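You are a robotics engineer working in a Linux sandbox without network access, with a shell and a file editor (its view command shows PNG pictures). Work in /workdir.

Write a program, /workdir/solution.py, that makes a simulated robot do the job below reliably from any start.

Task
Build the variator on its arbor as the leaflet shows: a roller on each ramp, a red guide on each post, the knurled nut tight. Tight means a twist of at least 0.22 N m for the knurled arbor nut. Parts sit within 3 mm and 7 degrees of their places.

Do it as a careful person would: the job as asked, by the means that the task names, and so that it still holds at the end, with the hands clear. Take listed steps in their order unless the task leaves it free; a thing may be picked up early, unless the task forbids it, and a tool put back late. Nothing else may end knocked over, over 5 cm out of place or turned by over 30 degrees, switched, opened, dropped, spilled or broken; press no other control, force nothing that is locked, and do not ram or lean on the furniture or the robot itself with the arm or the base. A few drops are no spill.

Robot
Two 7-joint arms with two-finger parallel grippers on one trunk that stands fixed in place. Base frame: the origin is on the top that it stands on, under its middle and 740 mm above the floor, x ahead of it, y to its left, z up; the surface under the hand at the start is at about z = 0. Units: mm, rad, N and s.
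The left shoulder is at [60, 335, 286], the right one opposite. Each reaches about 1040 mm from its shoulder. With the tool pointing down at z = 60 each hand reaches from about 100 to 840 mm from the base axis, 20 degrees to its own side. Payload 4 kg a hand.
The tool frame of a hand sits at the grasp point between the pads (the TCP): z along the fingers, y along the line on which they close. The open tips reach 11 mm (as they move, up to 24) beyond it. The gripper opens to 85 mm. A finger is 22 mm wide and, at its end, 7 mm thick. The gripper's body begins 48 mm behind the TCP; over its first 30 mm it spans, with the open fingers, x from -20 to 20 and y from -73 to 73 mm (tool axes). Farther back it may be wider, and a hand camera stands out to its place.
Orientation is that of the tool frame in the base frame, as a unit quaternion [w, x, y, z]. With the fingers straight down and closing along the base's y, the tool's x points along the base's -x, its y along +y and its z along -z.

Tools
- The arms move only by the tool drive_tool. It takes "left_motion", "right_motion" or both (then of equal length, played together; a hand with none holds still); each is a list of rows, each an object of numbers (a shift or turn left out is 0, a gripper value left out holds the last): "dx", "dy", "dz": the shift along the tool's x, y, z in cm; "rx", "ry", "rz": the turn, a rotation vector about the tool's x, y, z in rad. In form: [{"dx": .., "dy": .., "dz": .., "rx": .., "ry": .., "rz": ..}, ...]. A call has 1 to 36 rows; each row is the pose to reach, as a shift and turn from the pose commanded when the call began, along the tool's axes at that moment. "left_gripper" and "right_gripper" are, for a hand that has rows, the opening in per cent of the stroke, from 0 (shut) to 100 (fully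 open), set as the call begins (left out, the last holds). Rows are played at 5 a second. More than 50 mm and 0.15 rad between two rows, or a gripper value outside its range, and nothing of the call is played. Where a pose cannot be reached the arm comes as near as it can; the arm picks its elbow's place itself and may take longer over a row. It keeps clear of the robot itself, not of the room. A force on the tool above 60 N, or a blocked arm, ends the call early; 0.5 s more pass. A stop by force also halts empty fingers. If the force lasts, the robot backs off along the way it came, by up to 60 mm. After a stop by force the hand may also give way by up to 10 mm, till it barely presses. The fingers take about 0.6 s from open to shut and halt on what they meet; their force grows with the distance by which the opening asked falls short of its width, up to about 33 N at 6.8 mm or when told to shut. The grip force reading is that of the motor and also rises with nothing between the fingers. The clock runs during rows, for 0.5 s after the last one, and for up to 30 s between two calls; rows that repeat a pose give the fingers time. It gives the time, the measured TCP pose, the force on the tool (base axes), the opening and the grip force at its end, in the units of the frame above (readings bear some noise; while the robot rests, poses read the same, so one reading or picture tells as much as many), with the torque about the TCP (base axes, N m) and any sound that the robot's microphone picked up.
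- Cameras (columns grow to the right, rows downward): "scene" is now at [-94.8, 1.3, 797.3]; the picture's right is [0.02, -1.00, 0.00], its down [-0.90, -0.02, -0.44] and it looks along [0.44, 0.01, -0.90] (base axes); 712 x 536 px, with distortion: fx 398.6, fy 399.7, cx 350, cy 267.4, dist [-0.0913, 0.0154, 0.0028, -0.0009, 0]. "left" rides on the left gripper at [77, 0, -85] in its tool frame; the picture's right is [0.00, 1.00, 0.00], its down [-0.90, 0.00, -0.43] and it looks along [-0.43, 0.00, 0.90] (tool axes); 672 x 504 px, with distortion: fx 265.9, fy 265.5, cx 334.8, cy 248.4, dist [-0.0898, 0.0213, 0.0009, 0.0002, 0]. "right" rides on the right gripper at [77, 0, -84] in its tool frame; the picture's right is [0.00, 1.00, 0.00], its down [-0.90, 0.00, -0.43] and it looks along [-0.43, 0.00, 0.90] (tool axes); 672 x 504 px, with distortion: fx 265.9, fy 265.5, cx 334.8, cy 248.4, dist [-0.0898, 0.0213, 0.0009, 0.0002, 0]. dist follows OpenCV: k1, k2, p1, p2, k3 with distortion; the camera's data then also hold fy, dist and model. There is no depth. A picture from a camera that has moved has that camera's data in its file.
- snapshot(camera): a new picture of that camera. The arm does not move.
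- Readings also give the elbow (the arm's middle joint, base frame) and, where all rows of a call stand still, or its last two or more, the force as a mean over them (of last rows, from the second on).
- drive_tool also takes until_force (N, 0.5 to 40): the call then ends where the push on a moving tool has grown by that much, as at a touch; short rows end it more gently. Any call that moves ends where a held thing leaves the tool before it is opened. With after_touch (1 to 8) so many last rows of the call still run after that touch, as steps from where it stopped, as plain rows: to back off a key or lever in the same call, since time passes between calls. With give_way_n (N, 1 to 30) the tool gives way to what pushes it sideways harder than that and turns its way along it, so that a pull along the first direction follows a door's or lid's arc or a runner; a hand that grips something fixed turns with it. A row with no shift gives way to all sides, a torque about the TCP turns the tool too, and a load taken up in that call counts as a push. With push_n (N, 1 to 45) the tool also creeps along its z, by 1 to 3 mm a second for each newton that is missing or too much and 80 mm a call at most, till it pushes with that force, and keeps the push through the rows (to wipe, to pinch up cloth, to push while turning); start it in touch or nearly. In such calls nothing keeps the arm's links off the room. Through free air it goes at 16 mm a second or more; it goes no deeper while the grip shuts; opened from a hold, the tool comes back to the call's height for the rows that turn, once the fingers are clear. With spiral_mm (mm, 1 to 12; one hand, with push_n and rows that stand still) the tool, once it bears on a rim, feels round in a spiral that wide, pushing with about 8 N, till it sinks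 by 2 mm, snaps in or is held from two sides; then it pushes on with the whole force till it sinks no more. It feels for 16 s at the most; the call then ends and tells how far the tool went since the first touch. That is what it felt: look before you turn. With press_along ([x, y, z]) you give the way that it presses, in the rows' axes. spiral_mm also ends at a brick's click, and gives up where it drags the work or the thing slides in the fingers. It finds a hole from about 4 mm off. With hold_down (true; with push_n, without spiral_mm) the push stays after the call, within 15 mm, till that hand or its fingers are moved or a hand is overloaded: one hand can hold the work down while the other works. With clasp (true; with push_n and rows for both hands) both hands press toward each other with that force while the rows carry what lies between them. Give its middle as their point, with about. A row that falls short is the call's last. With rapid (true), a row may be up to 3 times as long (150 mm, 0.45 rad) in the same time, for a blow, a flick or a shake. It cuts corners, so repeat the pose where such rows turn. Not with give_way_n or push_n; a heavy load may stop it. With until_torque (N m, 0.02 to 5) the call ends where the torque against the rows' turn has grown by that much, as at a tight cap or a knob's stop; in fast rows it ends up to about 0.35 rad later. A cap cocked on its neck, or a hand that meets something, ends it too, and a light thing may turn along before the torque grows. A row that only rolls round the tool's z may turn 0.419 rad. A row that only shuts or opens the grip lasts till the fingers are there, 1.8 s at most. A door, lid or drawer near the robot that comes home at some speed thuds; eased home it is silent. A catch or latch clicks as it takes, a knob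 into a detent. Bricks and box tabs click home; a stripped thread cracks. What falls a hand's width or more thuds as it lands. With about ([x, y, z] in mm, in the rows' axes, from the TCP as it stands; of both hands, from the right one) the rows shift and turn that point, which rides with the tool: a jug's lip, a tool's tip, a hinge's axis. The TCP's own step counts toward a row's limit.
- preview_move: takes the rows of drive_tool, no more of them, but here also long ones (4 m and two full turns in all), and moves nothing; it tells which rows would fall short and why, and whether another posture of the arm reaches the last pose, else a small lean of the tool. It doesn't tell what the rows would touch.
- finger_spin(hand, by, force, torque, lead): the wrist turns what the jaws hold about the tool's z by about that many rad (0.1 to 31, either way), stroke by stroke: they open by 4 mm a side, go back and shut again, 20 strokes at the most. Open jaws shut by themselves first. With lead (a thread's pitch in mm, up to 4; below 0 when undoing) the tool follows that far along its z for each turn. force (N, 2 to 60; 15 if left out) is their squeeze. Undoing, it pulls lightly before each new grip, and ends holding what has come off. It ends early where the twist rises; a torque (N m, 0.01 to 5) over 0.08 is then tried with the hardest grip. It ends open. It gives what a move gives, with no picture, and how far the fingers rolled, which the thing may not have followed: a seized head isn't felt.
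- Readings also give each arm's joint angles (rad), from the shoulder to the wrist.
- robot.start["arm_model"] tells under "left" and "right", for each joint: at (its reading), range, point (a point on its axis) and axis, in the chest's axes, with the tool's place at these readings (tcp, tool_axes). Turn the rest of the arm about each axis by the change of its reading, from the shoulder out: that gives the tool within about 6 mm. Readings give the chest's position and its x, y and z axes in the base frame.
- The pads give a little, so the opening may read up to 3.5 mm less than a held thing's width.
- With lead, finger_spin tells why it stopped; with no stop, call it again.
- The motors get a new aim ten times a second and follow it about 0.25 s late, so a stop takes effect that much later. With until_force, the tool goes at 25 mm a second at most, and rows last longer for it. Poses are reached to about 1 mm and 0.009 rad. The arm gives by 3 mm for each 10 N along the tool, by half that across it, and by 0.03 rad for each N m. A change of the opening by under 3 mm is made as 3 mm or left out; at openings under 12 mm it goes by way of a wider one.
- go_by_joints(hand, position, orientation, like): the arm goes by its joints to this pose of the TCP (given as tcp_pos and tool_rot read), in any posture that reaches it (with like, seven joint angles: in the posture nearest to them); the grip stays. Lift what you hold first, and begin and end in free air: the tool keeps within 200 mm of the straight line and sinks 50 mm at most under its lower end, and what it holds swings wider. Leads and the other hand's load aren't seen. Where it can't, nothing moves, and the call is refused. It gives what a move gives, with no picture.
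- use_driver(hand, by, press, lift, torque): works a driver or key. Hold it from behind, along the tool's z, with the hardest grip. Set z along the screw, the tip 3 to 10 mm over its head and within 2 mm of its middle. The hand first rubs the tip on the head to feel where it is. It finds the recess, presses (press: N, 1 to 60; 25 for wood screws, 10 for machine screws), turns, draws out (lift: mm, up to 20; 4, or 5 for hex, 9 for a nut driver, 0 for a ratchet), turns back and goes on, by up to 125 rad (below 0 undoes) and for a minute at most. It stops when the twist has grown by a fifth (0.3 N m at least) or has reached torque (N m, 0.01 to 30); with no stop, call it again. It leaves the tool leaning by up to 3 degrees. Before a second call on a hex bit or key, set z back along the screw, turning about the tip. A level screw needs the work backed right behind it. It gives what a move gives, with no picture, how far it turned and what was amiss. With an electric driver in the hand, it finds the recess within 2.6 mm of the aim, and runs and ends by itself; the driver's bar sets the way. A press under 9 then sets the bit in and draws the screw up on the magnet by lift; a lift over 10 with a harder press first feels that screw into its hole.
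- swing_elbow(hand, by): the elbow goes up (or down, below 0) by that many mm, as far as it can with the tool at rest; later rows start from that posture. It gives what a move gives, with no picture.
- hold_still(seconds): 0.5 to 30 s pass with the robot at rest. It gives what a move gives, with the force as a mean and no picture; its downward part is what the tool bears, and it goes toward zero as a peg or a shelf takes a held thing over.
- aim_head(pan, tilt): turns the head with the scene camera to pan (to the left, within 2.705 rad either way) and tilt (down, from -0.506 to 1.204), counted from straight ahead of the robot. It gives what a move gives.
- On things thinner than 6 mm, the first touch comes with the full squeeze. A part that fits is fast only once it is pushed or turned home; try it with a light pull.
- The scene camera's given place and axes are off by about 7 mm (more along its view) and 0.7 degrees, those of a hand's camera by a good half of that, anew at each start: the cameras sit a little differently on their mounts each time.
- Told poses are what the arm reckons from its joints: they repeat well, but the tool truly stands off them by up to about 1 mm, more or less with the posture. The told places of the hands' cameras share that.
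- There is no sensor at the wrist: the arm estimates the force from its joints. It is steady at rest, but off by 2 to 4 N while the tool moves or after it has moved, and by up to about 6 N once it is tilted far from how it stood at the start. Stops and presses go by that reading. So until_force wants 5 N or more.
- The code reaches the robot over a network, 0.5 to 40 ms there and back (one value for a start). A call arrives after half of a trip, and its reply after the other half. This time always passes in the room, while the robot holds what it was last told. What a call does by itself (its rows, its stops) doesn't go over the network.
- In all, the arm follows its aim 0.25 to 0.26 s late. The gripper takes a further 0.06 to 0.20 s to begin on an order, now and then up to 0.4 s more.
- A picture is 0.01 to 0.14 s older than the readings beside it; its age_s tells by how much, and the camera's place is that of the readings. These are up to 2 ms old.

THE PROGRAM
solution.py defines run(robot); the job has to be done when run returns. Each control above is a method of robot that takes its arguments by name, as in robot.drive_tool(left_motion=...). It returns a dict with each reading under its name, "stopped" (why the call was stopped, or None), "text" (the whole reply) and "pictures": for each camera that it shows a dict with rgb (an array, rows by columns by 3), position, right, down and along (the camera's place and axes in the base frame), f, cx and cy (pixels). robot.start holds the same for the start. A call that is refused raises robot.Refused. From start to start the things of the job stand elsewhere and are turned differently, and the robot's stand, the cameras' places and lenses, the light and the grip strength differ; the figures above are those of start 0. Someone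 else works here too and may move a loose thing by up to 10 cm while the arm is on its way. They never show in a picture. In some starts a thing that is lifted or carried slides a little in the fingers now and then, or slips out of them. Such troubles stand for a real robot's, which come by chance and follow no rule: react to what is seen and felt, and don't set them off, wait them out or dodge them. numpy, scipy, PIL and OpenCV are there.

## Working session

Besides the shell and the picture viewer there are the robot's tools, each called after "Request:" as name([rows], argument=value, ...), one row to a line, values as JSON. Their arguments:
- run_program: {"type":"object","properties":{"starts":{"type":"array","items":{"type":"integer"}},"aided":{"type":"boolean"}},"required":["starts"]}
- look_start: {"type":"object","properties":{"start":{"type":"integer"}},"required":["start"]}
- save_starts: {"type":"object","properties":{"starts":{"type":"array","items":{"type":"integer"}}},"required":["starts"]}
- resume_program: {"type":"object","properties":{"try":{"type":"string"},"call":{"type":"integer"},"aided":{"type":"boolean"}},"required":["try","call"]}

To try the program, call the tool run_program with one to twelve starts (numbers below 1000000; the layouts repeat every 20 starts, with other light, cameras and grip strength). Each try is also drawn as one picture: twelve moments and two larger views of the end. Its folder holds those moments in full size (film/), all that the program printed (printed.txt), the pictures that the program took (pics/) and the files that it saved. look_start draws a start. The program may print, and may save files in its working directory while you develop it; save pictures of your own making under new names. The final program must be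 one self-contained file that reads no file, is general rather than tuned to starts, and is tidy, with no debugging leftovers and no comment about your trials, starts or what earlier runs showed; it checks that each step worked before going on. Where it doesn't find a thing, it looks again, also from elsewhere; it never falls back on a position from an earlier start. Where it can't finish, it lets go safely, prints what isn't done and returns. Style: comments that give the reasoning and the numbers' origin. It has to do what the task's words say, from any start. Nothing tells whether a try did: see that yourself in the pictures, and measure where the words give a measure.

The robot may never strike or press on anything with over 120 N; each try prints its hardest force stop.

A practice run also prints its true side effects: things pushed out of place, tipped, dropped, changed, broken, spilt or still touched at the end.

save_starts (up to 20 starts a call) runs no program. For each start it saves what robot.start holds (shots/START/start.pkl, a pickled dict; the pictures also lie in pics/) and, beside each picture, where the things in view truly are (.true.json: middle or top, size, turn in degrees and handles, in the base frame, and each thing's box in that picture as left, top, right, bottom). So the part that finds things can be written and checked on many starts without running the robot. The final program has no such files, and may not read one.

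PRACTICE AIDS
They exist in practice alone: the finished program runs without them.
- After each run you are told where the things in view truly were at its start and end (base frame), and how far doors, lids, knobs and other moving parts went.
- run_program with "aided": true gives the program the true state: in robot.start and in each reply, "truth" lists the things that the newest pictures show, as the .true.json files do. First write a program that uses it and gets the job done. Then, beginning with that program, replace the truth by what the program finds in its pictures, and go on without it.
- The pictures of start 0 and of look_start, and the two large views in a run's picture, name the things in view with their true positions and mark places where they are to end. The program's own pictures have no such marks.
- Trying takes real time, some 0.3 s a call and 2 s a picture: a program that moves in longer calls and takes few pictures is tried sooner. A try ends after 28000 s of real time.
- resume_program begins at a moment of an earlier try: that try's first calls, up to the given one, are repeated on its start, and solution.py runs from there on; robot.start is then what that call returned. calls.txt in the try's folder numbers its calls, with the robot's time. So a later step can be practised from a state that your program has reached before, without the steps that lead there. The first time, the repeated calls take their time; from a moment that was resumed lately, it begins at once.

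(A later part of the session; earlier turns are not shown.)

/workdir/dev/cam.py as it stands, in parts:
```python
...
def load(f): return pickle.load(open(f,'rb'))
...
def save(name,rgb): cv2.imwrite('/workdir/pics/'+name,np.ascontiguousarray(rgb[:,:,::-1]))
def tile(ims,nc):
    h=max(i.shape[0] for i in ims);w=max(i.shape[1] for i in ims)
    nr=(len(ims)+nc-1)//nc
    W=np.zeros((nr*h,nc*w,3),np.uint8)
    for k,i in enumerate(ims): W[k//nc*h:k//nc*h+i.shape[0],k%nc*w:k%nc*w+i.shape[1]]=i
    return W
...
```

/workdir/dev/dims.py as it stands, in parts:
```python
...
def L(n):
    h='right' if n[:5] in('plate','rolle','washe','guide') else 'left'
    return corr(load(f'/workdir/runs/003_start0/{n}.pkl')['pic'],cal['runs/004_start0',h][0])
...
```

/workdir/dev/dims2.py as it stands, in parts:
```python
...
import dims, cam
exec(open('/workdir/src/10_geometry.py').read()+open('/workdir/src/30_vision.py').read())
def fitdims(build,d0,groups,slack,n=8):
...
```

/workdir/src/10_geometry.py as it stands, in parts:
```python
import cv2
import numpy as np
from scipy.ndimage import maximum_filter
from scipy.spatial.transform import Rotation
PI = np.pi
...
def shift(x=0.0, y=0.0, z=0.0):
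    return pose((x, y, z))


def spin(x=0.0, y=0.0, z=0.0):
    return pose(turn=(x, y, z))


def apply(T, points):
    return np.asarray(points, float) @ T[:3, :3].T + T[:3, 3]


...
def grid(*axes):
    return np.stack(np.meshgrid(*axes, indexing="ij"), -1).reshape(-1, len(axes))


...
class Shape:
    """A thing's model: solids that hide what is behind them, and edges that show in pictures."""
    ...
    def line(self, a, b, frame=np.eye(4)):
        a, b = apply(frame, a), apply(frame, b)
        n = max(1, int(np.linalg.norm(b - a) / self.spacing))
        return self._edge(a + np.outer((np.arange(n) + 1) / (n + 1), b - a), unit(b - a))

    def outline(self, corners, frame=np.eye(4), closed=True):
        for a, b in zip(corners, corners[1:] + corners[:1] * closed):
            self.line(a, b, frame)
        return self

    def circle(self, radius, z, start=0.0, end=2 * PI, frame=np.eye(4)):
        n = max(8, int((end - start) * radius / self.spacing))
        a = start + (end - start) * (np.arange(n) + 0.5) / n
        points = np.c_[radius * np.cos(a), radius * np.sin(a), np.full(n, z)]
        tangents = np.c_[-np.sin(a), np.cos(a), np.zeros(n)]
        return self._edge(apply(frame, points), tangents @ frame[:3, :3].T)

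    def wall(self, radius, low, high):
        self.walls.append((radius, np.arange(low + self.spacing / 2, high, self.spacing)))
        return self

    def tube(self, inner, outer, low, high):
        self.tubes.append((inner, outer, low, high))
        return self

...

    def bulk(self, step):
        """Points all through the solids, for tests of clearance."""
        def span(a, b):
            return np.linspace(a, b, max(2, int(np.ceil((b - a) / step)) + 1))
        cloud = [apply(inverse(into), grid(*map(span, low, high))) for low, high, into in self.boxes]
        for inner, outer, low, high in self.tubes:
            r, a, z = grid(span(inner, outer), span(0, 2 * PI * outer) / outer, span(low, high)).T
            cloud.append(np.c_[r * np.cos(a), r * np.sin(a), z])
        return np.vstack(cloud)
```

View /workdir/start0/pics/000_scene.png

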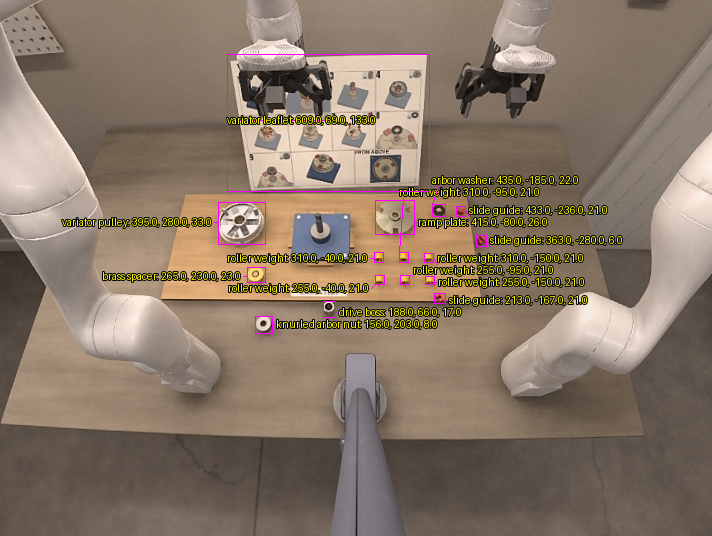

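```bash
cd /workdir && ls pics start0/pics runs/003_start0 | head -120; cat dev/ba.py dev/fix.py dev/swiv.py dev/col.py; head -c 2500 truths.txt; cat shots/0/pics/000_scene.true.json | head -c 2500
```

```text
pics:
a.png
b.png
m0.png
m1.png
m2.png
m3.png

runs/003_start0:
arbor0.pkl
arbor1.pkl
arbor2.pkl
arbor3.pkl
boss0.pkl
boss1.pkl
boss2.pkl
calls.txt
film
film.png
guideA0.pkl
guideA1.pkl
guideA2.pkl
guideA3.pkl
guideA4.pkl
guideA5.pkl
guideB0.pkl
guideB1.pkl
guideB2.pkl
guideB3.pkl
guideB4.pkl
guideB5.pkl
leaf0.pkl
leaf1.pkl
leaf10.pkl
leaf11.pkl
leaf2.pkl
leaf3.pkl
leaf4.pkl
leaf5.pkl
leaf6.pkl
leaf7.pkl
leaf8.pkl
leaf9.pkl
nut0.pkl
nut1.pkl
nut2.pkl
pics
plate0.pkl
plate1.pkl
plate2.pkl
plate3.pkl
plate4.pkl
plate5.pkl
printed.txt
pulley0.pkl
pulley1.pkl
pulley2.pkl
pulley3.pkl
pulley4.pkl
pulley5.pkl
pulley6.pkl
roller0.pkl
roller1.pkl
roller2.pkl
roller3.pkl
roller4.pkl
roller5.pkl
solution.py
spacer0.pkl
spacer1.pkl
spacer2.pkl
washer0.pkl
washer1.pkl
washer2.pkl
washer3.pkl
washer4.pkl
washer5.pkl

start0/pics:
000_left.json
000_left.png
000_right.json
000_right.png
000_scene.json
000_scene.png
import sys; sys.path.insert(0,'/workdir/dev')
from cam import *
from base import *
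from scipy.optimize import least_squares
from scipy.ndimage import map_coordinates, gaussian_filter
np.set_printoptions(precision=2,suppress=True,linewidth=200)
def corr(p,c):
    A=np.array([p['right'],p['down'],p['along']]).T
    u,s,vt=np.linalg.svd(A);A=u@vt
    q=dict(p); q['position']=p['position']+A@c[:3]
    B=A@Rot.from_rotvec(c[3:6]/100).as_matrix()
    q['right'],q['down'],q['along']=B.T
    return q
def dots(p,X):
    out=[]
    for k,x in enumerate(X):
        o=ortho(p,x,x[2],14,0.25).astype(float)
        b=o[...,0]/(o.sum(2)+1)  # red share: low on blue
        thr=0.29
        m=(gaussian_filter(b,1.5)>thr).astype(np.uint8)
        n,l,st,ce=cv2.connectedComponentsWithStats(m)
        good=[i for i in range(1,n) if 35<st[i,4]/16<110 and st[i,2]<50 and st[i,3]<50 and st[i,0]>0 and st[i,1]>0 and st[i,0]+st[i,2]<112 and st[i,1]+st[i,3]<112]
        if len(good)!=1: continue
        mm=l==good[0]
        ring=cv2.dilate(mm.astype(np.uint8),np.ones((13,13)))>0
        outer=(cv2.dilate(mm.astype(np.uint8),np.ones((17,17)))>0)&~ring
        core=cv2.erode(mm.astype(np.uint8),np.ones((11,11)))>0
        r=o[...,0]; bg=np.median(r[outer]);fg=np.median(r[core])
        w=np.clip((r-bg)/(fg-bg),0.1,0.9)-0.1; w*=ring
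        yy,xx=np.mgrid[:112,:112]
        cy,cx=(w*yy).sum()/w.sum(),(w*xx).sum()/w.sum()
        P=np.array([x[0]-(cy-55.5)*.25,x[1]-(cx-55.5)*.25,x[2]])
        out.append((k,proj(p,P),w.sum()/.8/16))
    return out
def model(a):
    x,y,z,yaw,hx,hy=a
    return np.array([[hx,hy,0],[hx,-hy,0],[-hx,hy,0],[-hx,-hy,0]])@Rz(yaw/100).T+[x,y,z]
def solve(run,h,idx=range(26),verbose=True):
    D=[load(f'{run}/{h}{i}.pkl') for i in idx]; P=[d['pic'] for d in D]
    x=np.r_[np.zeros(6),360,90,26,0,50,55]
    for it in range(2):
        X=model(x[6:]); obs=[dots(corr(p,x),X) for p in P]
        def res(x,per=False):
            X=model(x[6:]); r=[]
            for p,o in zip(P,obs):
                q=corr(p,x); r.append(np.array([proj(q,X[k])-uv for k,uv,_ in o]).reshape(-1,2))
            return r if per else np.concatenate(r).ravel()
        s=least_squares(res,x,loss='soft_l1',f_scale=.3); x=s.x
    r=res(x,True)
    cov=np.linalg.inv(s.jac.T@s.jac)*np.mean(res(x)**2)
    M=[];Q=[]
    for d in D:
        l=d['last'];R=q2R(l[h+'_tool_rot']);q=corr(d['pic'],x)
        M.append(R.T@(q['position']-l[h+'_tcp_pos']));Q.append(R.T@np.array([q['right'],q['down'],q['along']]).T)
    if verbose:
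        print(run,h,x,'rms',np.sqrt(np.mean(res(x)**2)),'n',len(res(x))//2,'area',np.median([a for o in obs for _,_,a in o]));print('  sd',np.sqrt(np.diag(cov)))
        print('  cam in tool',np.mean(M,0),np.std(M,0))
    return x,np.mean(M,0),np.mean(Q,0),r
if __name__=='__main__':
    out={}
    for run in ('runs/004_start0','runs/004_start1'):
        for h in ('left','right'):
            x,M,Q,r=solve(run,h); out[run,h]=(x,M,Q)
            print('  per view',np.array([rr.mean(0) if len(rr) else [0,0] for rr in r]).T)
    pickle.dump(out,open('dev/cal004.pkl','wb'))
import sys; sys.path.insert(0,'/workdir/dev')
from dims import *
def LL(n,h,run='runs/004_start0'):
    d=load(f'/workdir/{run}/{n}.pkl');return corr(d['pic'],cal[run,h][0])
a=plane(LL('left11','left'),[360,90,12],[0,-1,0],[1,0,0],(-400,400),(-420,200),.8,50)
b=plane(L('arbor0'),[360,90,20],[0,-1,0],[1,0,0],(-90,90),(-80,80),.3,10)
c=plane(LL('left13','left'),[60,330,0],[0,-1,0],[1,0,0],(-80,420),(-20,150),.6,10)
save('a.png',np.vstack([tile([a,b],2)[:, :1600],np.pad(c,((0,0),(0,1600-c.shape[1]),(0,0)))]))
import sys,glob; sys.path.insert(0,'/workdir/dev')
from base import *
from cam import load
np.set_printoptions(precision=2,suppress=True,linewidth=200)
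for h,sg in(('left',1),('right',-1)):
  for i in list(range(0,11,2))+list(range(11,26,2)):
    l=load(f'runs/004_start0/{h}{i}.pkl')['last'];R=q2R(l[h+'_tool_rot']);W=np.array(l[h+'_tcp_pos'])-R[:,2]*309.5
    S=np.array([60,sg*330,286.]);E=np.array(l[h+'_elbow']);u=(W-S)/np.linalg.norm(W-S);up=np.array([0,0,1])-u*u[2];up/=np.linalg.norm(up);o=np.cross(up,u)*sg
    print(h,i,'swivel out %.2f'%np.arctan2((E-S)@o,(E-S)@up),'q7',l[h+'_joint angles'][6],end=' | ')
  print()
import sys; sys.path.insert(0,'/workdir/dev')
from cam import *
np.set_printoptions(precision=2,suppress=True,linewidth=200)
R={k:[] for k in('wood','table','red','yellow','blue','brass','paper')}
for s in range(20):
    for c in('scene','left','right'):
        p=loadpic(f'shots/{s}/pics/000_{c}.png');T=json.load(open(f'shots/{s}/pics/000_{c}.true.json'))['things']
        im=cv2.GaussianBlur(p['rgb'].astype(np.float32),(0,0),.8)+8
        f=np.dstack([np.log(im[...,0]/im[...,1]),np.log(im[...,1]/im[...,2]),im.mean(2)])
        w=[t for t in json.load(open(f'shots/{s}/pics/000_scene.true.json'))['things'] if 'washer' in t['name']][0]['centre']
        A=np.array([w[0]-75,w[1]+275,0])
        def at(k,X):
            u=np.round(proj(p,X)).astype(int)
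            if 3<u[0]<660 and 3<u[1]<(300 if c!='scene' else 530): R[k].append(f[u[1],u[0]])
        at('wood',A+[100,-90,12]);at('table',A+[0,-440,0]);at('blue',A+[-38,-25,28]);
        for t in T:
            x0,y0,x1,y1=t['box'];b=f[max(y0,0):y1,max(x0,0):x1].reshape(-1,3)
            if len(b)<30: continue
            if 'guide' in t['name']: R['red'].append(b[np.argsort(b[:,0])[int(len(b)*.8)]])
            if 'roller' in t['name']: R['yellow'].append(b[np.argsort(b[:,1])[int(len(b)*.8)]])
            if 'spacer' in t['name']: R['brass'].append(b[np.argsort(b[:,1])[int(len(b)*.7)]])
for k,v in R.items():
    if v: print(k,len(v),np.percentile(v,[0,5,50,95,100],axis=0).T.tolist().__repr__().replace('0000','')[:0],*np.percentile(v,[0,5,50,95,100],axis=0).T)
-- 0
   brass spacer     [265.0, 230.0, 23.0] [36.0, 36.0, 5.0] -90.0 0 [20.0, 25.0] 
   drive boss       [188.0, 66.0, 17.0] [24.0, 24.0, 33.0] 124.0 0 [0.0, 33.0] 
   variator pulley  [395.0, 280.0, 33.0] [108.0, 106.0, 41.0] -90.0 0 [12.0, 53.0] 
   roller weight    [255.0, -40.0, 21.0] [18.0, 18.0, 14.0] -90.0 90 [12.0, 30.0] 
   roller weight    [255.0, -95.0, 21.0] [18.0, 18.0, 14.0] -90.0 90 [12.0, 30.0] 
   roller weight    [255.0, -150.0, 21.0] [18.0, 18.0, 14.0] -90.0 90 [12.0, 30.0] 
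   roller weight    [310.0, -40.0, 21.0] [18.0, 18.0, 14.0] -90.0 90 [12.0, 30.0] 
   roller weight    [310.0, -95.0, 21.0] [18.0, 18.0, 14.0] -90.0 90 [12.0, 30.0] 
   roller weight    [310.0, -150.0, 21.0] [18.0, 18.0, 14.0] -90.0 90 [12.0, 30.0] 
   ramp plate       [415.0, -80.0, 26.0] [91.0, 90.0, 12.0] -90.0 0 [20.0, 32.0] 
   slide guide      [213.0, -167.0, 21.0] [12.0, 18.0, 17.0] 121.0 0 [12.0, 29.0] 
   slide guide      [363.0, -280.0, 6.0] [12.0, 18.0, 17.0] -138.0 90 [0.0, 12.0] 
   slide guide      [433.0, -236.0, 21.0] [12.0, 18.0, 17.0] -19.0 0 [12.0, 29.0] 
   arbor washer     [435.0, -185.0, 22.0] [30.0, 30.0, 3.0] -90.0 0 [20.0, 23.0] 
   knurled arbor nu [156.0, 203.0, 8.0] [34.0, 34.0, 15.0] 162.0 0 [0.0, 15.0] 
   variator leaflet [609.0, 69.0, 133.0] [420.0, 193.0, 265.0] -88.0 0 [0.0, 265.0] 
-- 1
   brass spacer     [265.0, 230.0, 23.0] [36.0, 36.0, 5.0] -90.0 0 [20.0, 25.0] 
   drive boss       [192.0, 7.0, 17.0] [24.0, 24.0, 33.0] -36.0 0 [0.0, 33.0] 
   variator pulley  [395.0, 280.0, 33.0] [108.0, 106.0, 41.0] -90.0 0 [12.0, 53.0] 
   roller weight    [255.0, -40.0, 21.0] [18.0, 18.0, 14.0] -90.0 90 [12.0, 30.0] 
   roller weight    [255.0, -95.0, 21.0] [18.0, 18.0, 14.0] -90.0 90 [12.0, 30.0] 
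   roller weight    [255.0, -150.0, 21.0] [18.0, 18.0, 14.0] -90.0 90 [12.0, 30.0] 
   roller weight    [310.0, -40.0, 21.0] [18.0, 18.0, 14.0] -90.0 90 [12.0, 30.0] 
   roller weight    [310.0, -95.0, 21.0] [18.0, 18.0, 14.0] -90.0 90 [12.0, 30.0] 
   roller weight    [310.0, -150.0, 21.0] [18.0, 18.0, 14.0] -90.0 90 [12.0, 30.0] 
   ramp plate       [415.0, -80.0, 26.0] [91.0, 90.0, 12.0] -90.0 0 [20.0, 32.0] 
   slide guide      [164.0, -210.0, 9.0] [12.0, 18.0, 17.0] 81.0 0 [0.0, 17.0] 
   slide guide      [380.0, -185.0, 21.0] [12.0, 18.0, 17.0] -80.0 0 [12.0, 29.0] 
   slide guide      [329.0, -244.0, 21.0] [12.0, 18.0, 17.0] 124.0 0 [12.0, 29.0] 
   arbor washer     [435.0, -185.0, 22.0] [30.0, 30.0, 3.0] -90.0 0 [20.0, 23.0] 
   knurled ar{"time_s": 0.0, "things": [{"name": "brass spacer", "centre": [265.0, 230.0, 23.0], "size": [36.0, 36.0, 5.0], "yaw": -90.0, "tilt": 0, "foot_top_z": [20.0, 25.0], "box": [247, 267, 265, 282]}, {"name": "drive boss", "centre": [188.0, 66.0, 17.0], "size": [24.0, 24.0, 33.0], "yaw": 124.0, "tilt": 0, "foot_top_z": [0.0, 33.0], "box": [323, 301, 335, 317]}, {"name": "variator pulley", "centre": [395.0, 280.0, 33.0], "size": [108.0, 106.0, 41.0], "yaw": -90.0, "tilt": 0, "foot_top_z": [12.0, 53.0], "box": [218, 202, 265, 244]}, {"name": "roller weight", "centre": [255.0, -40.0, 21.0], "size": [18.0, 18.0, 14.0], "yaw": -90.0, "tilt": 90, "foot_top_z": [12.0, 30.0], "box": [375, 275, 384, 284]}, {"name": "roller weight", "centre": [255.0, -95.0, 21.0], "size": [18.0, 18.0, 14.0], "yaw": -90.0, "tilt": 90, "foot_top_z": [12.0, 30.0], "box": [400, 275, 409, 284]}, {"name": "roller weight", "centre": [255.0, -150.0, 21.0], "size": [18.0, 18.0, 14.0], "yaw": -90.0, "tilt": 90, "foot_top_z": [12.0, 30.0], "box": [425, 276, 434, 284]}, {"name":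 "roller weight", "centre": [310.0, -40.0, 21.0], "size": [18.0, 18.0, 14.0], "yaw": -90.0, "tilt": 90, "foot_top_z": [12.0, 30.0], "box": [374, 252, 383, 262]}, {"name": "roller weight", "centre": [310.0, -95.0, 21.0], "size": [18.0, 18.0, 14.0], "yaw": -90.0, "tilt": 90, "foot_top_z": [12.0, 30.0], "box": [399, 252, 408, 262]}, {"name": "roller weight", "centre": [310.0, -150.0, 21.0], "size": [18.0, 18.0, 14.0], "yaw": -90.0, "tilt": 90, "foot_top_z": [12.0, 30.0], "box": [424, 253, 433, 262]}, {"name": "ramp plate", "centre": [415.0, -80.0, 26.0], "size": [91.0, 90.0, 12.0], "yaw": -90.0, "tilt": 0, "foot_top_z": [20.0, 32.0], "box": [375, 200, 414, 234]}, {"name": "slide guide", "centre": [213.0, -167.0, 21.0], "size": [12.0, 18.0, 17.0], "yaw": 121.0, "tilt": 0, "foot_top_z": [12.0, 29.0], "box": [434, 293, 445, 303]}, {"name": "slide guide", "centre": [363.0, -280.0, 6.0], "size": [12.0, 18.0, 17.0], "yaw": -138.0, "tilt": 90, "foot_top_z": [0.0, 12.0], "box": [476, 235, 486, 246]}, {"name": "slide guide", "centre": [433.0, -236.0, 21.0], "size": [12.0, 18.0, 17.0], "yaw": -19.0, "tilt": 0, "foot_top_z": [12.0, 29.0], "box": [456, 206, 465, 216]}, {"name": "arbor washer", "centre": [435.0, -185.0, 22.0], "size": [30.0, 30.0, 3.0], "yaw": -90.0, "tilt": 0, "foot_top_z": [20.0, 23.0], "box": [432, 204, 445, 216]}, {"name": "knurled arbor nut", "centre": [156.0, 203.0, 8.0], "size": [34.0, 34.0, 15.0], "yaw": 162.0, "tilt"
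```

```bash
cd /workdir && python - <<'E'
import sys,json; sys.path.insert(0,'dev')
from dims import *
ims=[aim(L('pulley1'),[395,280,35],62,480)['rgb'],aim(L('pulley4'),[395,280,35],62,480)['rgb'],aim(L('plate1'),[415,-80,26],55,480)['rgb']]
ims2=[aim(L(n),c,h,240)['rgb'] for n,c,h in (('roller0',[255,-95,21],18),('roller3',[255,-95,21],18),('guideA0',[433,-236,21],16),('guideB2',[363,-280,6],16),('boss1',[188,66,17],26),('nut1',[156,203,8],26),('spacer1',[265,230,22],28),('washer2',[435,-185,22],24),('arbor1',[360,90,80],50),('guideA3',[433,-236,21],16),('guideB5',[363,-280,6],16),('roller5',[255,-95,21],18))]
save('a.png',np.vstack([np.hstack(ims),tile(ims2,6)]))
for s in range(20):
    T=json.load(open(f'shots/{s}/pics/000_scene.true.json'))['things']
    w=[t for t in T if 'washer' in t['name']][0]['centre']
    o=f"{s} A({w[0]-75:.0f},{w[1]+275:.0f}) "
    for t in T:
        if any(k in t['name'] for k in('boss','nut','guide','pulley')):
            c=t['centre'];o+=f"{t['name'].split()[-1][:3]}({c[0]:.0f},{c[1]:.0f},{c[2]:.0f}"+(f" t{t['tilt']:.0f} y{t['yaw']:.0f}" if t['tilt'] else '')+") "
    print(o)
E
```

```text
0 A(360,90) bos(188,66,17) pul(395,280,33) gui(213,-167,21) gui(363,-280,6 t90 y-138) gui(433,-236,21) nut(156,203,8) 
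1 A(360,90) bos(192,7,17) pul(395,280,33) gui(164,-210,9) gui(380,-185,21) gui(329,-244,21) nut(165,311,8) 
2 A(360,140) bos(179,144,12 t90 y86) pul(395,330,33) gui(283,-197,21) gui(341,-197,21) gui(489,-135,21) nut(199,415,14 t37 y25) 
3 A(360,90) bos(238,180,29) pul(356,227,33) gui(185,103,9) gui(453,-226,21) gui(472,-274,9) nut(286,417,20) 
4 A(360,90) bos(177,141,12 t90 y-90) pul(395,280,33) gui(176,-204,6 t90 y-146) gui(338,-181,21) gui(397,-200,21) nut(264,290,20) 
5 A(360,90) bos(237,335,29) pul(395,280,33) gui(195,-266,9) gui(362,-272,9 t90 y-89) gui(296,-243,21) nut(192,225,8) 
6 A(360,90) bos(271,38,29) pul(395,280,33) gui(223,-272,9) gui(337,-183,21) gui(382,-279,9) nut(243,390,20) 
7 A(310,40) bos(216,129,29) pul(345,230,33) gui(142,-290,9) gui(341,-297,21) gui(467,-226,9 t90 y80) nut(173,305,20) 
8 A(360,90) bos(251,346,29) pul(395,280,33) gui(257,0,21) gui(373,-170,21) gui(441,-241,21) nut(184,221,8) 
9 A(310,90) bos(128,295,12 t90 y-91) pul(345,280,33) gui(175,-8,21) gui(288,-278,9) gui(337,-175,21) nut(137,338,8) 
10 A(360,90) bos(214,210,29) pul(395,280,33) gui(181,14,9) gui(299,0,21) gui(537,-217,6 t90 y31) nut(179,351,8) 
11 A(360,90) bos(162,-4,17) pul(395,280,33) gui(199,-144,8 t66 y91) gui(488,-237,21) gui(376,-277,9) nut(176,239,8) 
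12 A(310,40) bos(170,372,29) pul(345,230,33) gui(137,-272,9 t180 y48) gui(426,-259,21) gui(447,-229,9 t90 y178) nut(150,168,14 t38 y13) 
13 A(310,90) bos(114,112,17) pul(345,280,33) gui(118,-45,9) gui(252,-274,9) gui(402,-236,21) nut(172,146,20) 
14 A(360,140) bos(223,229,29) pul(395,330,33) gui(234,58,21) gui(504,-94,9) gui(392,-119,21) nut(245,168,20) 
15 A(360,140) bos(212,227,29) pul(395,330,33) gui(213,-6,21) gui(485,-220,9) gui(473,-116,21) nut(281,469,20) 
16 A(360,40) bos(240,115,29) pul(395,230,33) gui(192,-219,9 t90 y61) gui(351,-302,21) gui(474,-223,21) nut(175,228,8) 
17 A(360,90) bos(164,114,17) pul(395,280,33) gui(189,-215,9) gui(387,-178,21) gui(475,-212,21) nut(200,165,14 t36 y176) 
18 A(360,90) bos(240,90,29) pul(395,280,33) gui(196,-223,9) gui(440,-233,21) gui(487,-190,21) nut(222,393,20) 
19 A(360,90) bos(191,140,17) pul(395,280,33) gui(284,-279,9) gui(367,-172,21) gui(360,-250,21) nut(189,382,8) 
```

View /workdir/pics/a.png

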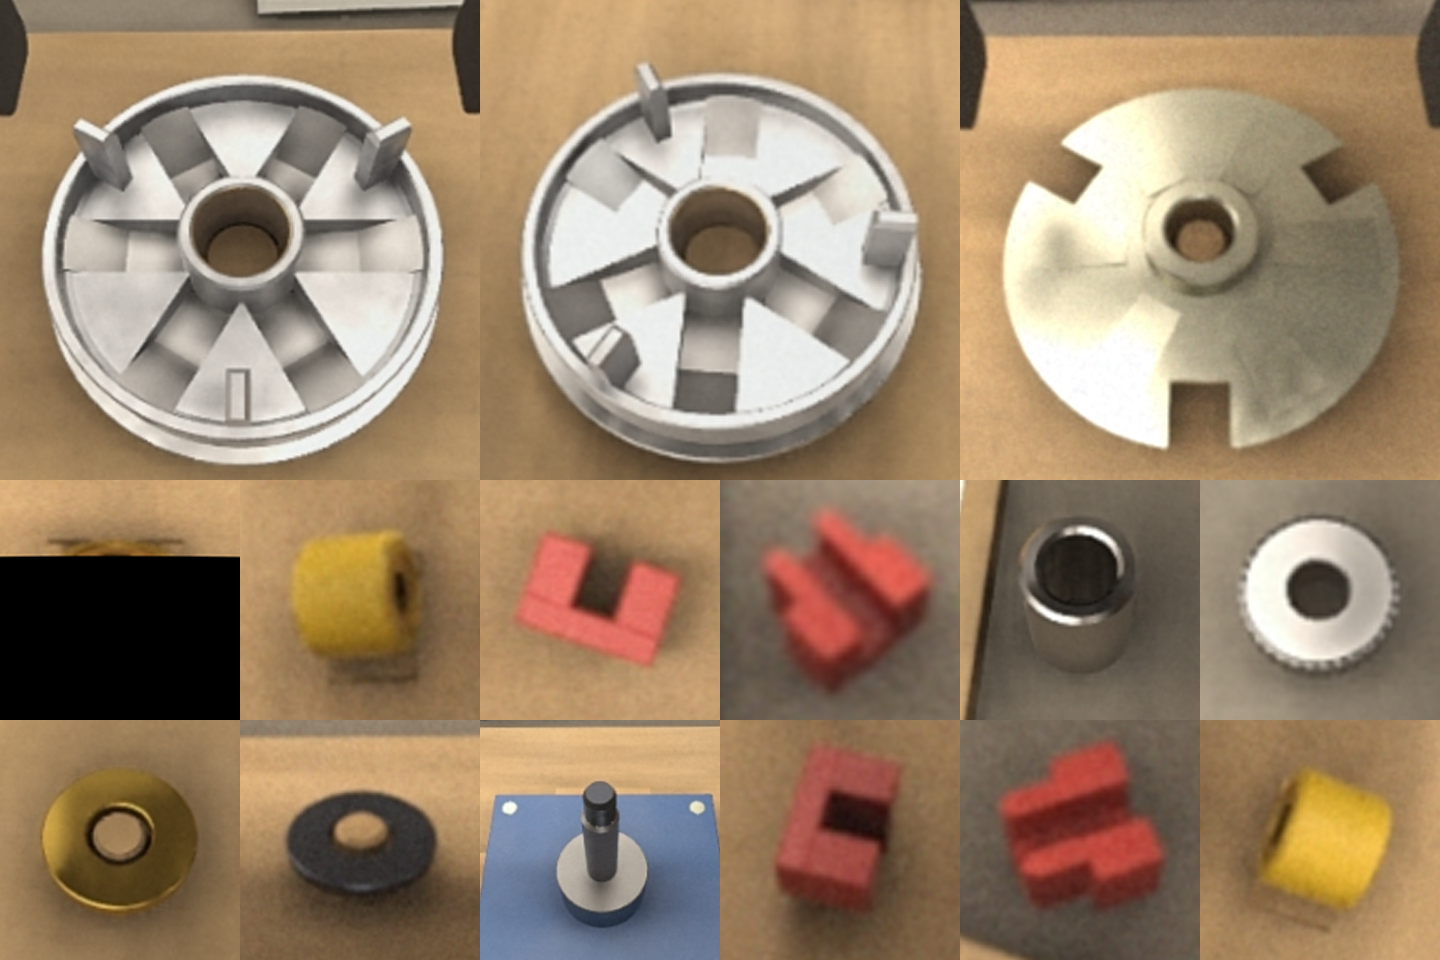

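```bash
cd /workdir && sed -i "s/            x0,y0,x1,y1=t\['box'\];/            if 'box' not in t: continue\n            x0,y0,x1,y1=t['box'];/" dev/col.py && python dev/col.py; python - <<'E'
import pickle,numpy as np
np.set_printoptions(precision=2,suppress=True,linewidth=200)
d=pickle.load(open('shots/0/start.pkl','rb'))
print(d.keys())
for h in ('left','right'):
    m=d['arm_model'][h];print(m.keys());print(np.array(m['range']).T);print(np.array(m['point']))
print({k:(type(v)) for k,v in d['pictures']['scene'].items()})
E
cat dev/fing.py
```

```text
wood 60  [0.14 0.15 0.21 0.25 0.27] [0.2  0.22 0.28 0.33 0.34] [110.91 118.36 155.82 185.71 192.15]
table 47  [0.04 0.05 0.11 0.14 0.17] [0.03 0.05 0.11 0.16 0.17] [ 87.58  94.75 118.81 144.2  166.58]
red 148  [0.51 0.6  0.73 0.91 0.97] [0.01 0.04 0.12 0.26 0.32] [ 32.88  63.31  96.55 137.74 156.09]
yellow 311  [0.02 0.16 0.23 0.29 0.4 ] [0.21 0.69 0.83 0.92 0.98] [ 64.86  88.63 144.72 185.01 211.13]
blue 57  [-0.18 -0.18 -0.12 -0.08 -0.07] [-0.33 -0.31 -0.24 -0.19 -0.17] [ 84.49 103.95 132.77 152.61 161.49]
brass 45  [0.01 0.06 0.2  0.28 0.35] [0.36 0.45 0.6  0.72 0.76] [ 81.28  97.27 175.07 216.91 234.82]
dict_keys(['stopped', 'text', 'time_s', 'left_tcp_pos', 'left_tool_rot', 'left_force', 'left_moment', 'left_width', 'left_grasp_force', 'left_joint angles', 'left_elbow', 'right_tcp_pos', 'right_tool_rot', 'right_force', 'right_moment', 'right_width', 'right_grasp_force', 'right_joint angles', 'right_elbow', 'chest position', 'chest axes', 'head pan, tilt', 'pictures', 'arm_model'])
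dict_keys(['at', 'range', 'point', 'axis', 'slides', 'tcp', 'tool_axes'])
[[-3.05 -2.2  -3.05  0.03 -3.05 -2.04 -3.05]
 [ 3.05  2.2   3.05  2.53  3.05  2.04  3.05]]
[[  60.   330.  -128.3]
 [  60.3  335.4    0. ]
 [ 137.8  338.1  195.7]
 [ 211.1  329.6  392.8]
 [ 363.6  191.9  357.1]
 [ 442.9  124.2  338.3]
 [ 442.8  124.   170.9]]
dict_keys(['at', 'range', 'point', 'axis', 'slides', 'tcp', 'tool_axes'])
[[-3.05 -2.2  -3.05  0.03 -3.05 -2.04 -3.05]
 [ 3.05  2.2   3.05  2.53  3.05  2.04  3.05]]
[[  60.  -330.  -128.3]
 [  57.7 -334.8    0. ]
 [ 150.  -386.5  182. ]
 [ 242.1 -427.5  366.7]
 [ 403.7 -302.3  325.3]
 [ 487.2 -241.1  302.8]
 [ 487.2 -241.   135.4]]
{'position': <class 'numpy.ndarray'>, 'right': <class 'numpy.ndarray'>, 'down': <class 'numpy.ndarray'>, 'along': <class 'numpy.ndarray'>, 'f': <class 'float'>, 'cx': <class 'float'>, 'cy': <class 'float'>, 'fy': <class 'float'>, 'dist': <class 'numpy.ndarray'>, 'model': <class 'str'>, 'age_s': <class 'float'>, 'rgb': <class 'numpy.ndarray'>}
import sys; sys.path.insert(0,'/workdir/dev')
from dims import *
def LL(n,h,run='runs/004_start0'):
    d=load(f'/workdir/{run}/{n}.pkl');return corr(d['pic'],cal[run,h][0]),d['last']
ims=[]
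for g in (100,35,15):
    p,l=LL(f'fin{g}','right');R=q2R(l['right_tool_rot']);t=np.array(l['right_tcp_pos'])
    ims.append(plane(p,t+R[:,0]*11,R[:,1],R[:,2],(-20,20) if g<100 else (25,65),(-25,32),.1))
    print(l['right_width'])
p,l=LL(f'fin35','right')
ims.append(plane(p,t+R[:,1]*15.2,R[:,0],R[:,2],(-20,20),(-25,32),.1))
for g in (100,15):
    p,l=LL(f'side{g}','left');R=q2R(l['right_tool_rot']);t=np.array(l['right_tcp_pos'])
    ims.append(plane(p,t,R[:,1],R[:,2],(-80,80),(-190,40),.4,10))
p,l=LL(f'sideB','left');R=q2R(l['right_tool_rot']);t=np.array(l['right_tcp_pos'])
ims.append(plane(p,t,R[:,0],R[:,2],(-50,110),(-190,40),.4,10))
p,l=LL(f'sideC','left');R=q2R(l['right_tool_rot']);t=np.array(l['right_tcp_pos'])
ims.append(plane(p,t,R[:,0],R[:,2],(-50,110),(-190,40),.4,10))
save('a.png',np.clip(255*(tile(ims,4)/255)**.6,0,255).astype(np.uint8))
```

```bash
cd /workdir && df -h . | tail -1 && sed -n 1,12p runs/006_start9/calls.txt | cut -c1-300 && python - <<'E'
import re
s=open('src/10_geometry.py').read()
s=s.replace('''import cv2
import numpy as np
from scipy.ndimage''','''from functools import lru_cache

import cv2
import numpy as np
from scipy.ndimage''')
s=s.replace('''    def bulk(self, step):''','''    def gap(self, points):
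        """Distance of each point (own axes) from the solids; below 0 inside them."""
        beyond = [np.maximum(low - p, p - high)
                  for low, high, into in self.boxes for p in [apply(into, points)]]
        r, z = np.hypot(points[:, 0], points[:, 1]), points[:, 2]
        beyond += [np.c_[np.maximum((inner or -outer) - r, r - outer), np.maximum(low - z, z - high)]
                   for inner, outer, low, high in self.tubes]
        return np.min([np.linalg.norm(np.maximum(b, 0), axis=1) + np.minimum(b.max(1), 0)
                       for b in beyond], axis=0)

    def bulk(self, step):''')
open('src/10_geometry.py','w').write(s)
E
cat > src/20_shapes.py <<'E'


# ---------------------------------------------------------------- the kit
# Sizes were measured on the parts. They are the kit's own; where things stand is always looked up.

THIRDS = [spin(z=PI + k * 2 * PI / 3) for k in range(3)]    # posts and notches, x pointing outward
BOARD_TOP = 12.0


def ring(inner, outer, height):
    """A plain ring about z with its middle at the origin."""
    shape = Shape(1.0).tube(inner, outer, -height / 2, height / 2).wall(outer, -height / 2, height / 2)
    for z in (-height / 2, height / 2):
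        shape.circle(inner, z).circle(outer, z)
    return shape


def nut_shape():
    shape = Shape(1.0).tube(6.8, 15.3, -7.5, 7.5).tube(6.8, 17, -5.8, 5.8).wall(17, -5.8, 5.8)
    for side in (-1, 1):
        shape.circle(6.8, side * 7.5).circle(15.3, side * 7.5).circle(17, side * 5.8)
    return shape


def pulley_shape():
    """Origin at its foot: hub, rim, flange, three posts and the walls of six roller pockets."""
    shape = Shape().tube(12.5, 15.5, 0, 28).tube(46.8, 49.5, 12, 28).tube(12.5, 53.6, 9.7, 11.7)
    shape.tube(15.5, 46.8, 11, 12).circle(12.5, 28).circle(46.8, 28).circle(49.5, 28).circle(53.6, 11.7)
    for post in THIRDS:
        shape.box((37, -2.5, 19), (47.1, 2.5, 40), post)
        shape.outline([(37.5, -1.6, 41), (46.6, -1.6, 41), (46.6, 1.6, 41), (37.5, 1.6, 41)], post)
        for y in (-2.5, 2.5):
            shape.line((37, y, 39.6), (37, y, 20), post).line((47.1, y, 39.6), (47.1, y, 28), post)
            for pocket in (post @ spin(z=PI / 6), post @ spin(z=-PI / 6)):
                shape.line((17, np.sign(y) * 7.6, 19.1), (40, np.sign(y) * 7.6, 19.1), pocket)
    return shape


def plate_shape():
    """Origin at its foot: a hub on a disc with three notches."""
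    shape = Shape().tube(7.9, 13, 0, 11.75).tube(7.9, 31.85, 0, 4).circle(7.9, 11.75).circle(13, 11.75)
    edge = np.arcsin(6.3 / 45.7)
    for notch in THIRDS:
        shape.circle(45.7, 3.45, edge, 2 * PI / 3 - edge, notch)
        shape.outline([(45.2, -6.3, 3.45), (31.85, -6.3, 3.8), (31.85, 6.3, 3.8), (45.2, 6.3, 3.45)],
                      notch, closed=False)
        for a in (0.36, 0.82, 1.28, 1.74):
            shape.box((25, -9.5, 0), (44.6, 9.5, 3.4), notch @ spin(z=a))
    return shape


def guide_shape():
    """Origin at its middle: a wide head above a narrow foot, with a slot that opens toward x."""
    shape = Shape(1.0).box((-6, -9, 0), (-2, 9, 8.5)).box((-6, -6, -8.5), (-2, 6, 8.5))
    shape.outline([(-6, -9, 8.5), (6, -9, 8.5), (6, -2.9, 8.5), (-2, -2.9, 8.5),
                   (-2, 2.9, 8.5), (6, 2.9, 8.5), (6, 9, 8.5), (-6, 9, 8.5)])
    shape.line((-6, -4, -8.5), (-6, 4, -8.5))
    for side in (-1, 1):
        slot, foot, head = side * 2.9, side * 6, side * 9
        shape.box((-6, min(slot, head), 0), (6, max(slot, head), 8.5))
        shape.box((-6, min(slot, foot), -8.5), (6, max(slot, foot), 8.5))
        shape.outline([(-6, head, 8.5), (-6, head, 0), (6, head, 0), (6, head, 8.5)], closed=False)
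        shape.line((-6, side * 4.5, -8.5), (6, side * 4.5, -8.5))
        for x in (-6, 6):
            shape.outline([(x, head, 0), (x, foot, 0), (x, foot, -7)], closed=False)
        for x in (-2, 6):
            shape.line((x, slot, 8.5), (x, slot, -7.5))
    return shape


def arbor_shape():
    """Origin on the table under its axis: base with four screws, collar, shaft and thread."""
    shape = Shape(2.0).box((-60, -65, BOARD_TOP), (60, 65, 28))
    shape.outline([(-60, -65, 28), (60, -65, 28), (60, 65, 28), (-60, 65, 28)])
    for x, y in grid([-50, 50], [-55, 55]):
        shape.circle(4.3, 28.3, frame=shift(x, y))
    shape.tube(0, 22, 28, 52).circle(22, 52).wall(22, 28, 52)
    shape.tube(0, 7.5, 52, 98.5).wall(7.5, 52, 98.5).tube(0, 6, 98.5, 113).wall(6, 100, 112)
    return shape


def board_shape():
    """The board that the arbor is cleated to, in the arbor's axes."""
    shape = Shape(6.0).box((-147, -350, 0), (129, 350, BOARD_TOP))
    return shape.outline([(x, y, BOARD_TOP) for x, y in ((-147, -350), (129, -350), (129, 350), (-147, 350))])


def leaflet_shape():
    """Origin on the table under the middle of its lower edge; it leans back by 30 degrees."""
    face = shift(z=5) @ spin(y=PI / 6)
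    shape = Shape(6.0).box((0, -210, -5), (60, 210, 305), face)
    return shape.outline([(0, -210, 0), (0, 210, 0), (0, 210, 304), (0, -210, 304)], face)


ARBOR, BOARD, LEAFLET = arbor_shape(), board_shape(), leaflet_shape()
CLEATS = Shape().box((-69, -31, 0), (69, 31, 21)).box((-31, -74, 0), (31, 74, 21))
TABLE = Shape().box((-2000, -2000, -100), (2000, 2000, 0))


# ---------------------------------------------------------------- the hand (tool axes)

def fingertip(width):
    """How far the tips stand beyond the TCP: they swing on 57.5 mm links, 11 mm when open."""
    return np.sqrt(57.5 ** 2 - (width / 2 - 5.5) ** 2) - 33


@lru_cache(maxsize=None)
def fingers(width):
    """Pads, their backs, the links and the palm at a width in whole mm."""
    tip, y = fingertip(width), width / 2
    shape = Shape().box((-20, -40, -100), (20, 40, -48))
    for side in (np.eye(4), spin(z=PI)):
        shape.box((-11, y, tip - 37.5), (11, y + 7, tip), side)
        shape.box((-7.5, y + 7, tip - 37.5), (7.5, y + 12, tip - 6), side)
        shape.box((-20, y, -100), (20, min(73, y + 45), tip - 36), side)
    return shape


@lru_cache(maxsize=None)
def hand_points(width):
    """Points through the fingers (close together), the camera and the wrist."""
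    pads, rest = Shape(), Shape()
    for box in fingers(width).boxes:
        (pads if box[1][0] < 12 else rest).boxes.append(box)
    rest.box((38, -45, -118), (101, 45, -82)).box((38, -45, -190), (80, 45, -165)).tube(38, 42, -350, -100)
    return np.vstack([pads.bulk(4.0), rest.bulk(18.0)])
E
```

```text
/dev/vda        252G  1.8G   80G   3% /
1 3.0 s drive_tool
2 6.5 s drive_tool
3 7.2 s drive_tool
4 7.9 s drive_tool
5 8.6 s drive_tool
6 9.3 s drive_tool
7 10.1 s drive_tool
8 10.8 s drive_tool
9 11.5 s drive_tool
10 12.2 s drive_tool
11 12.9 s drive_tool
12 13.6 s drive_tool
```

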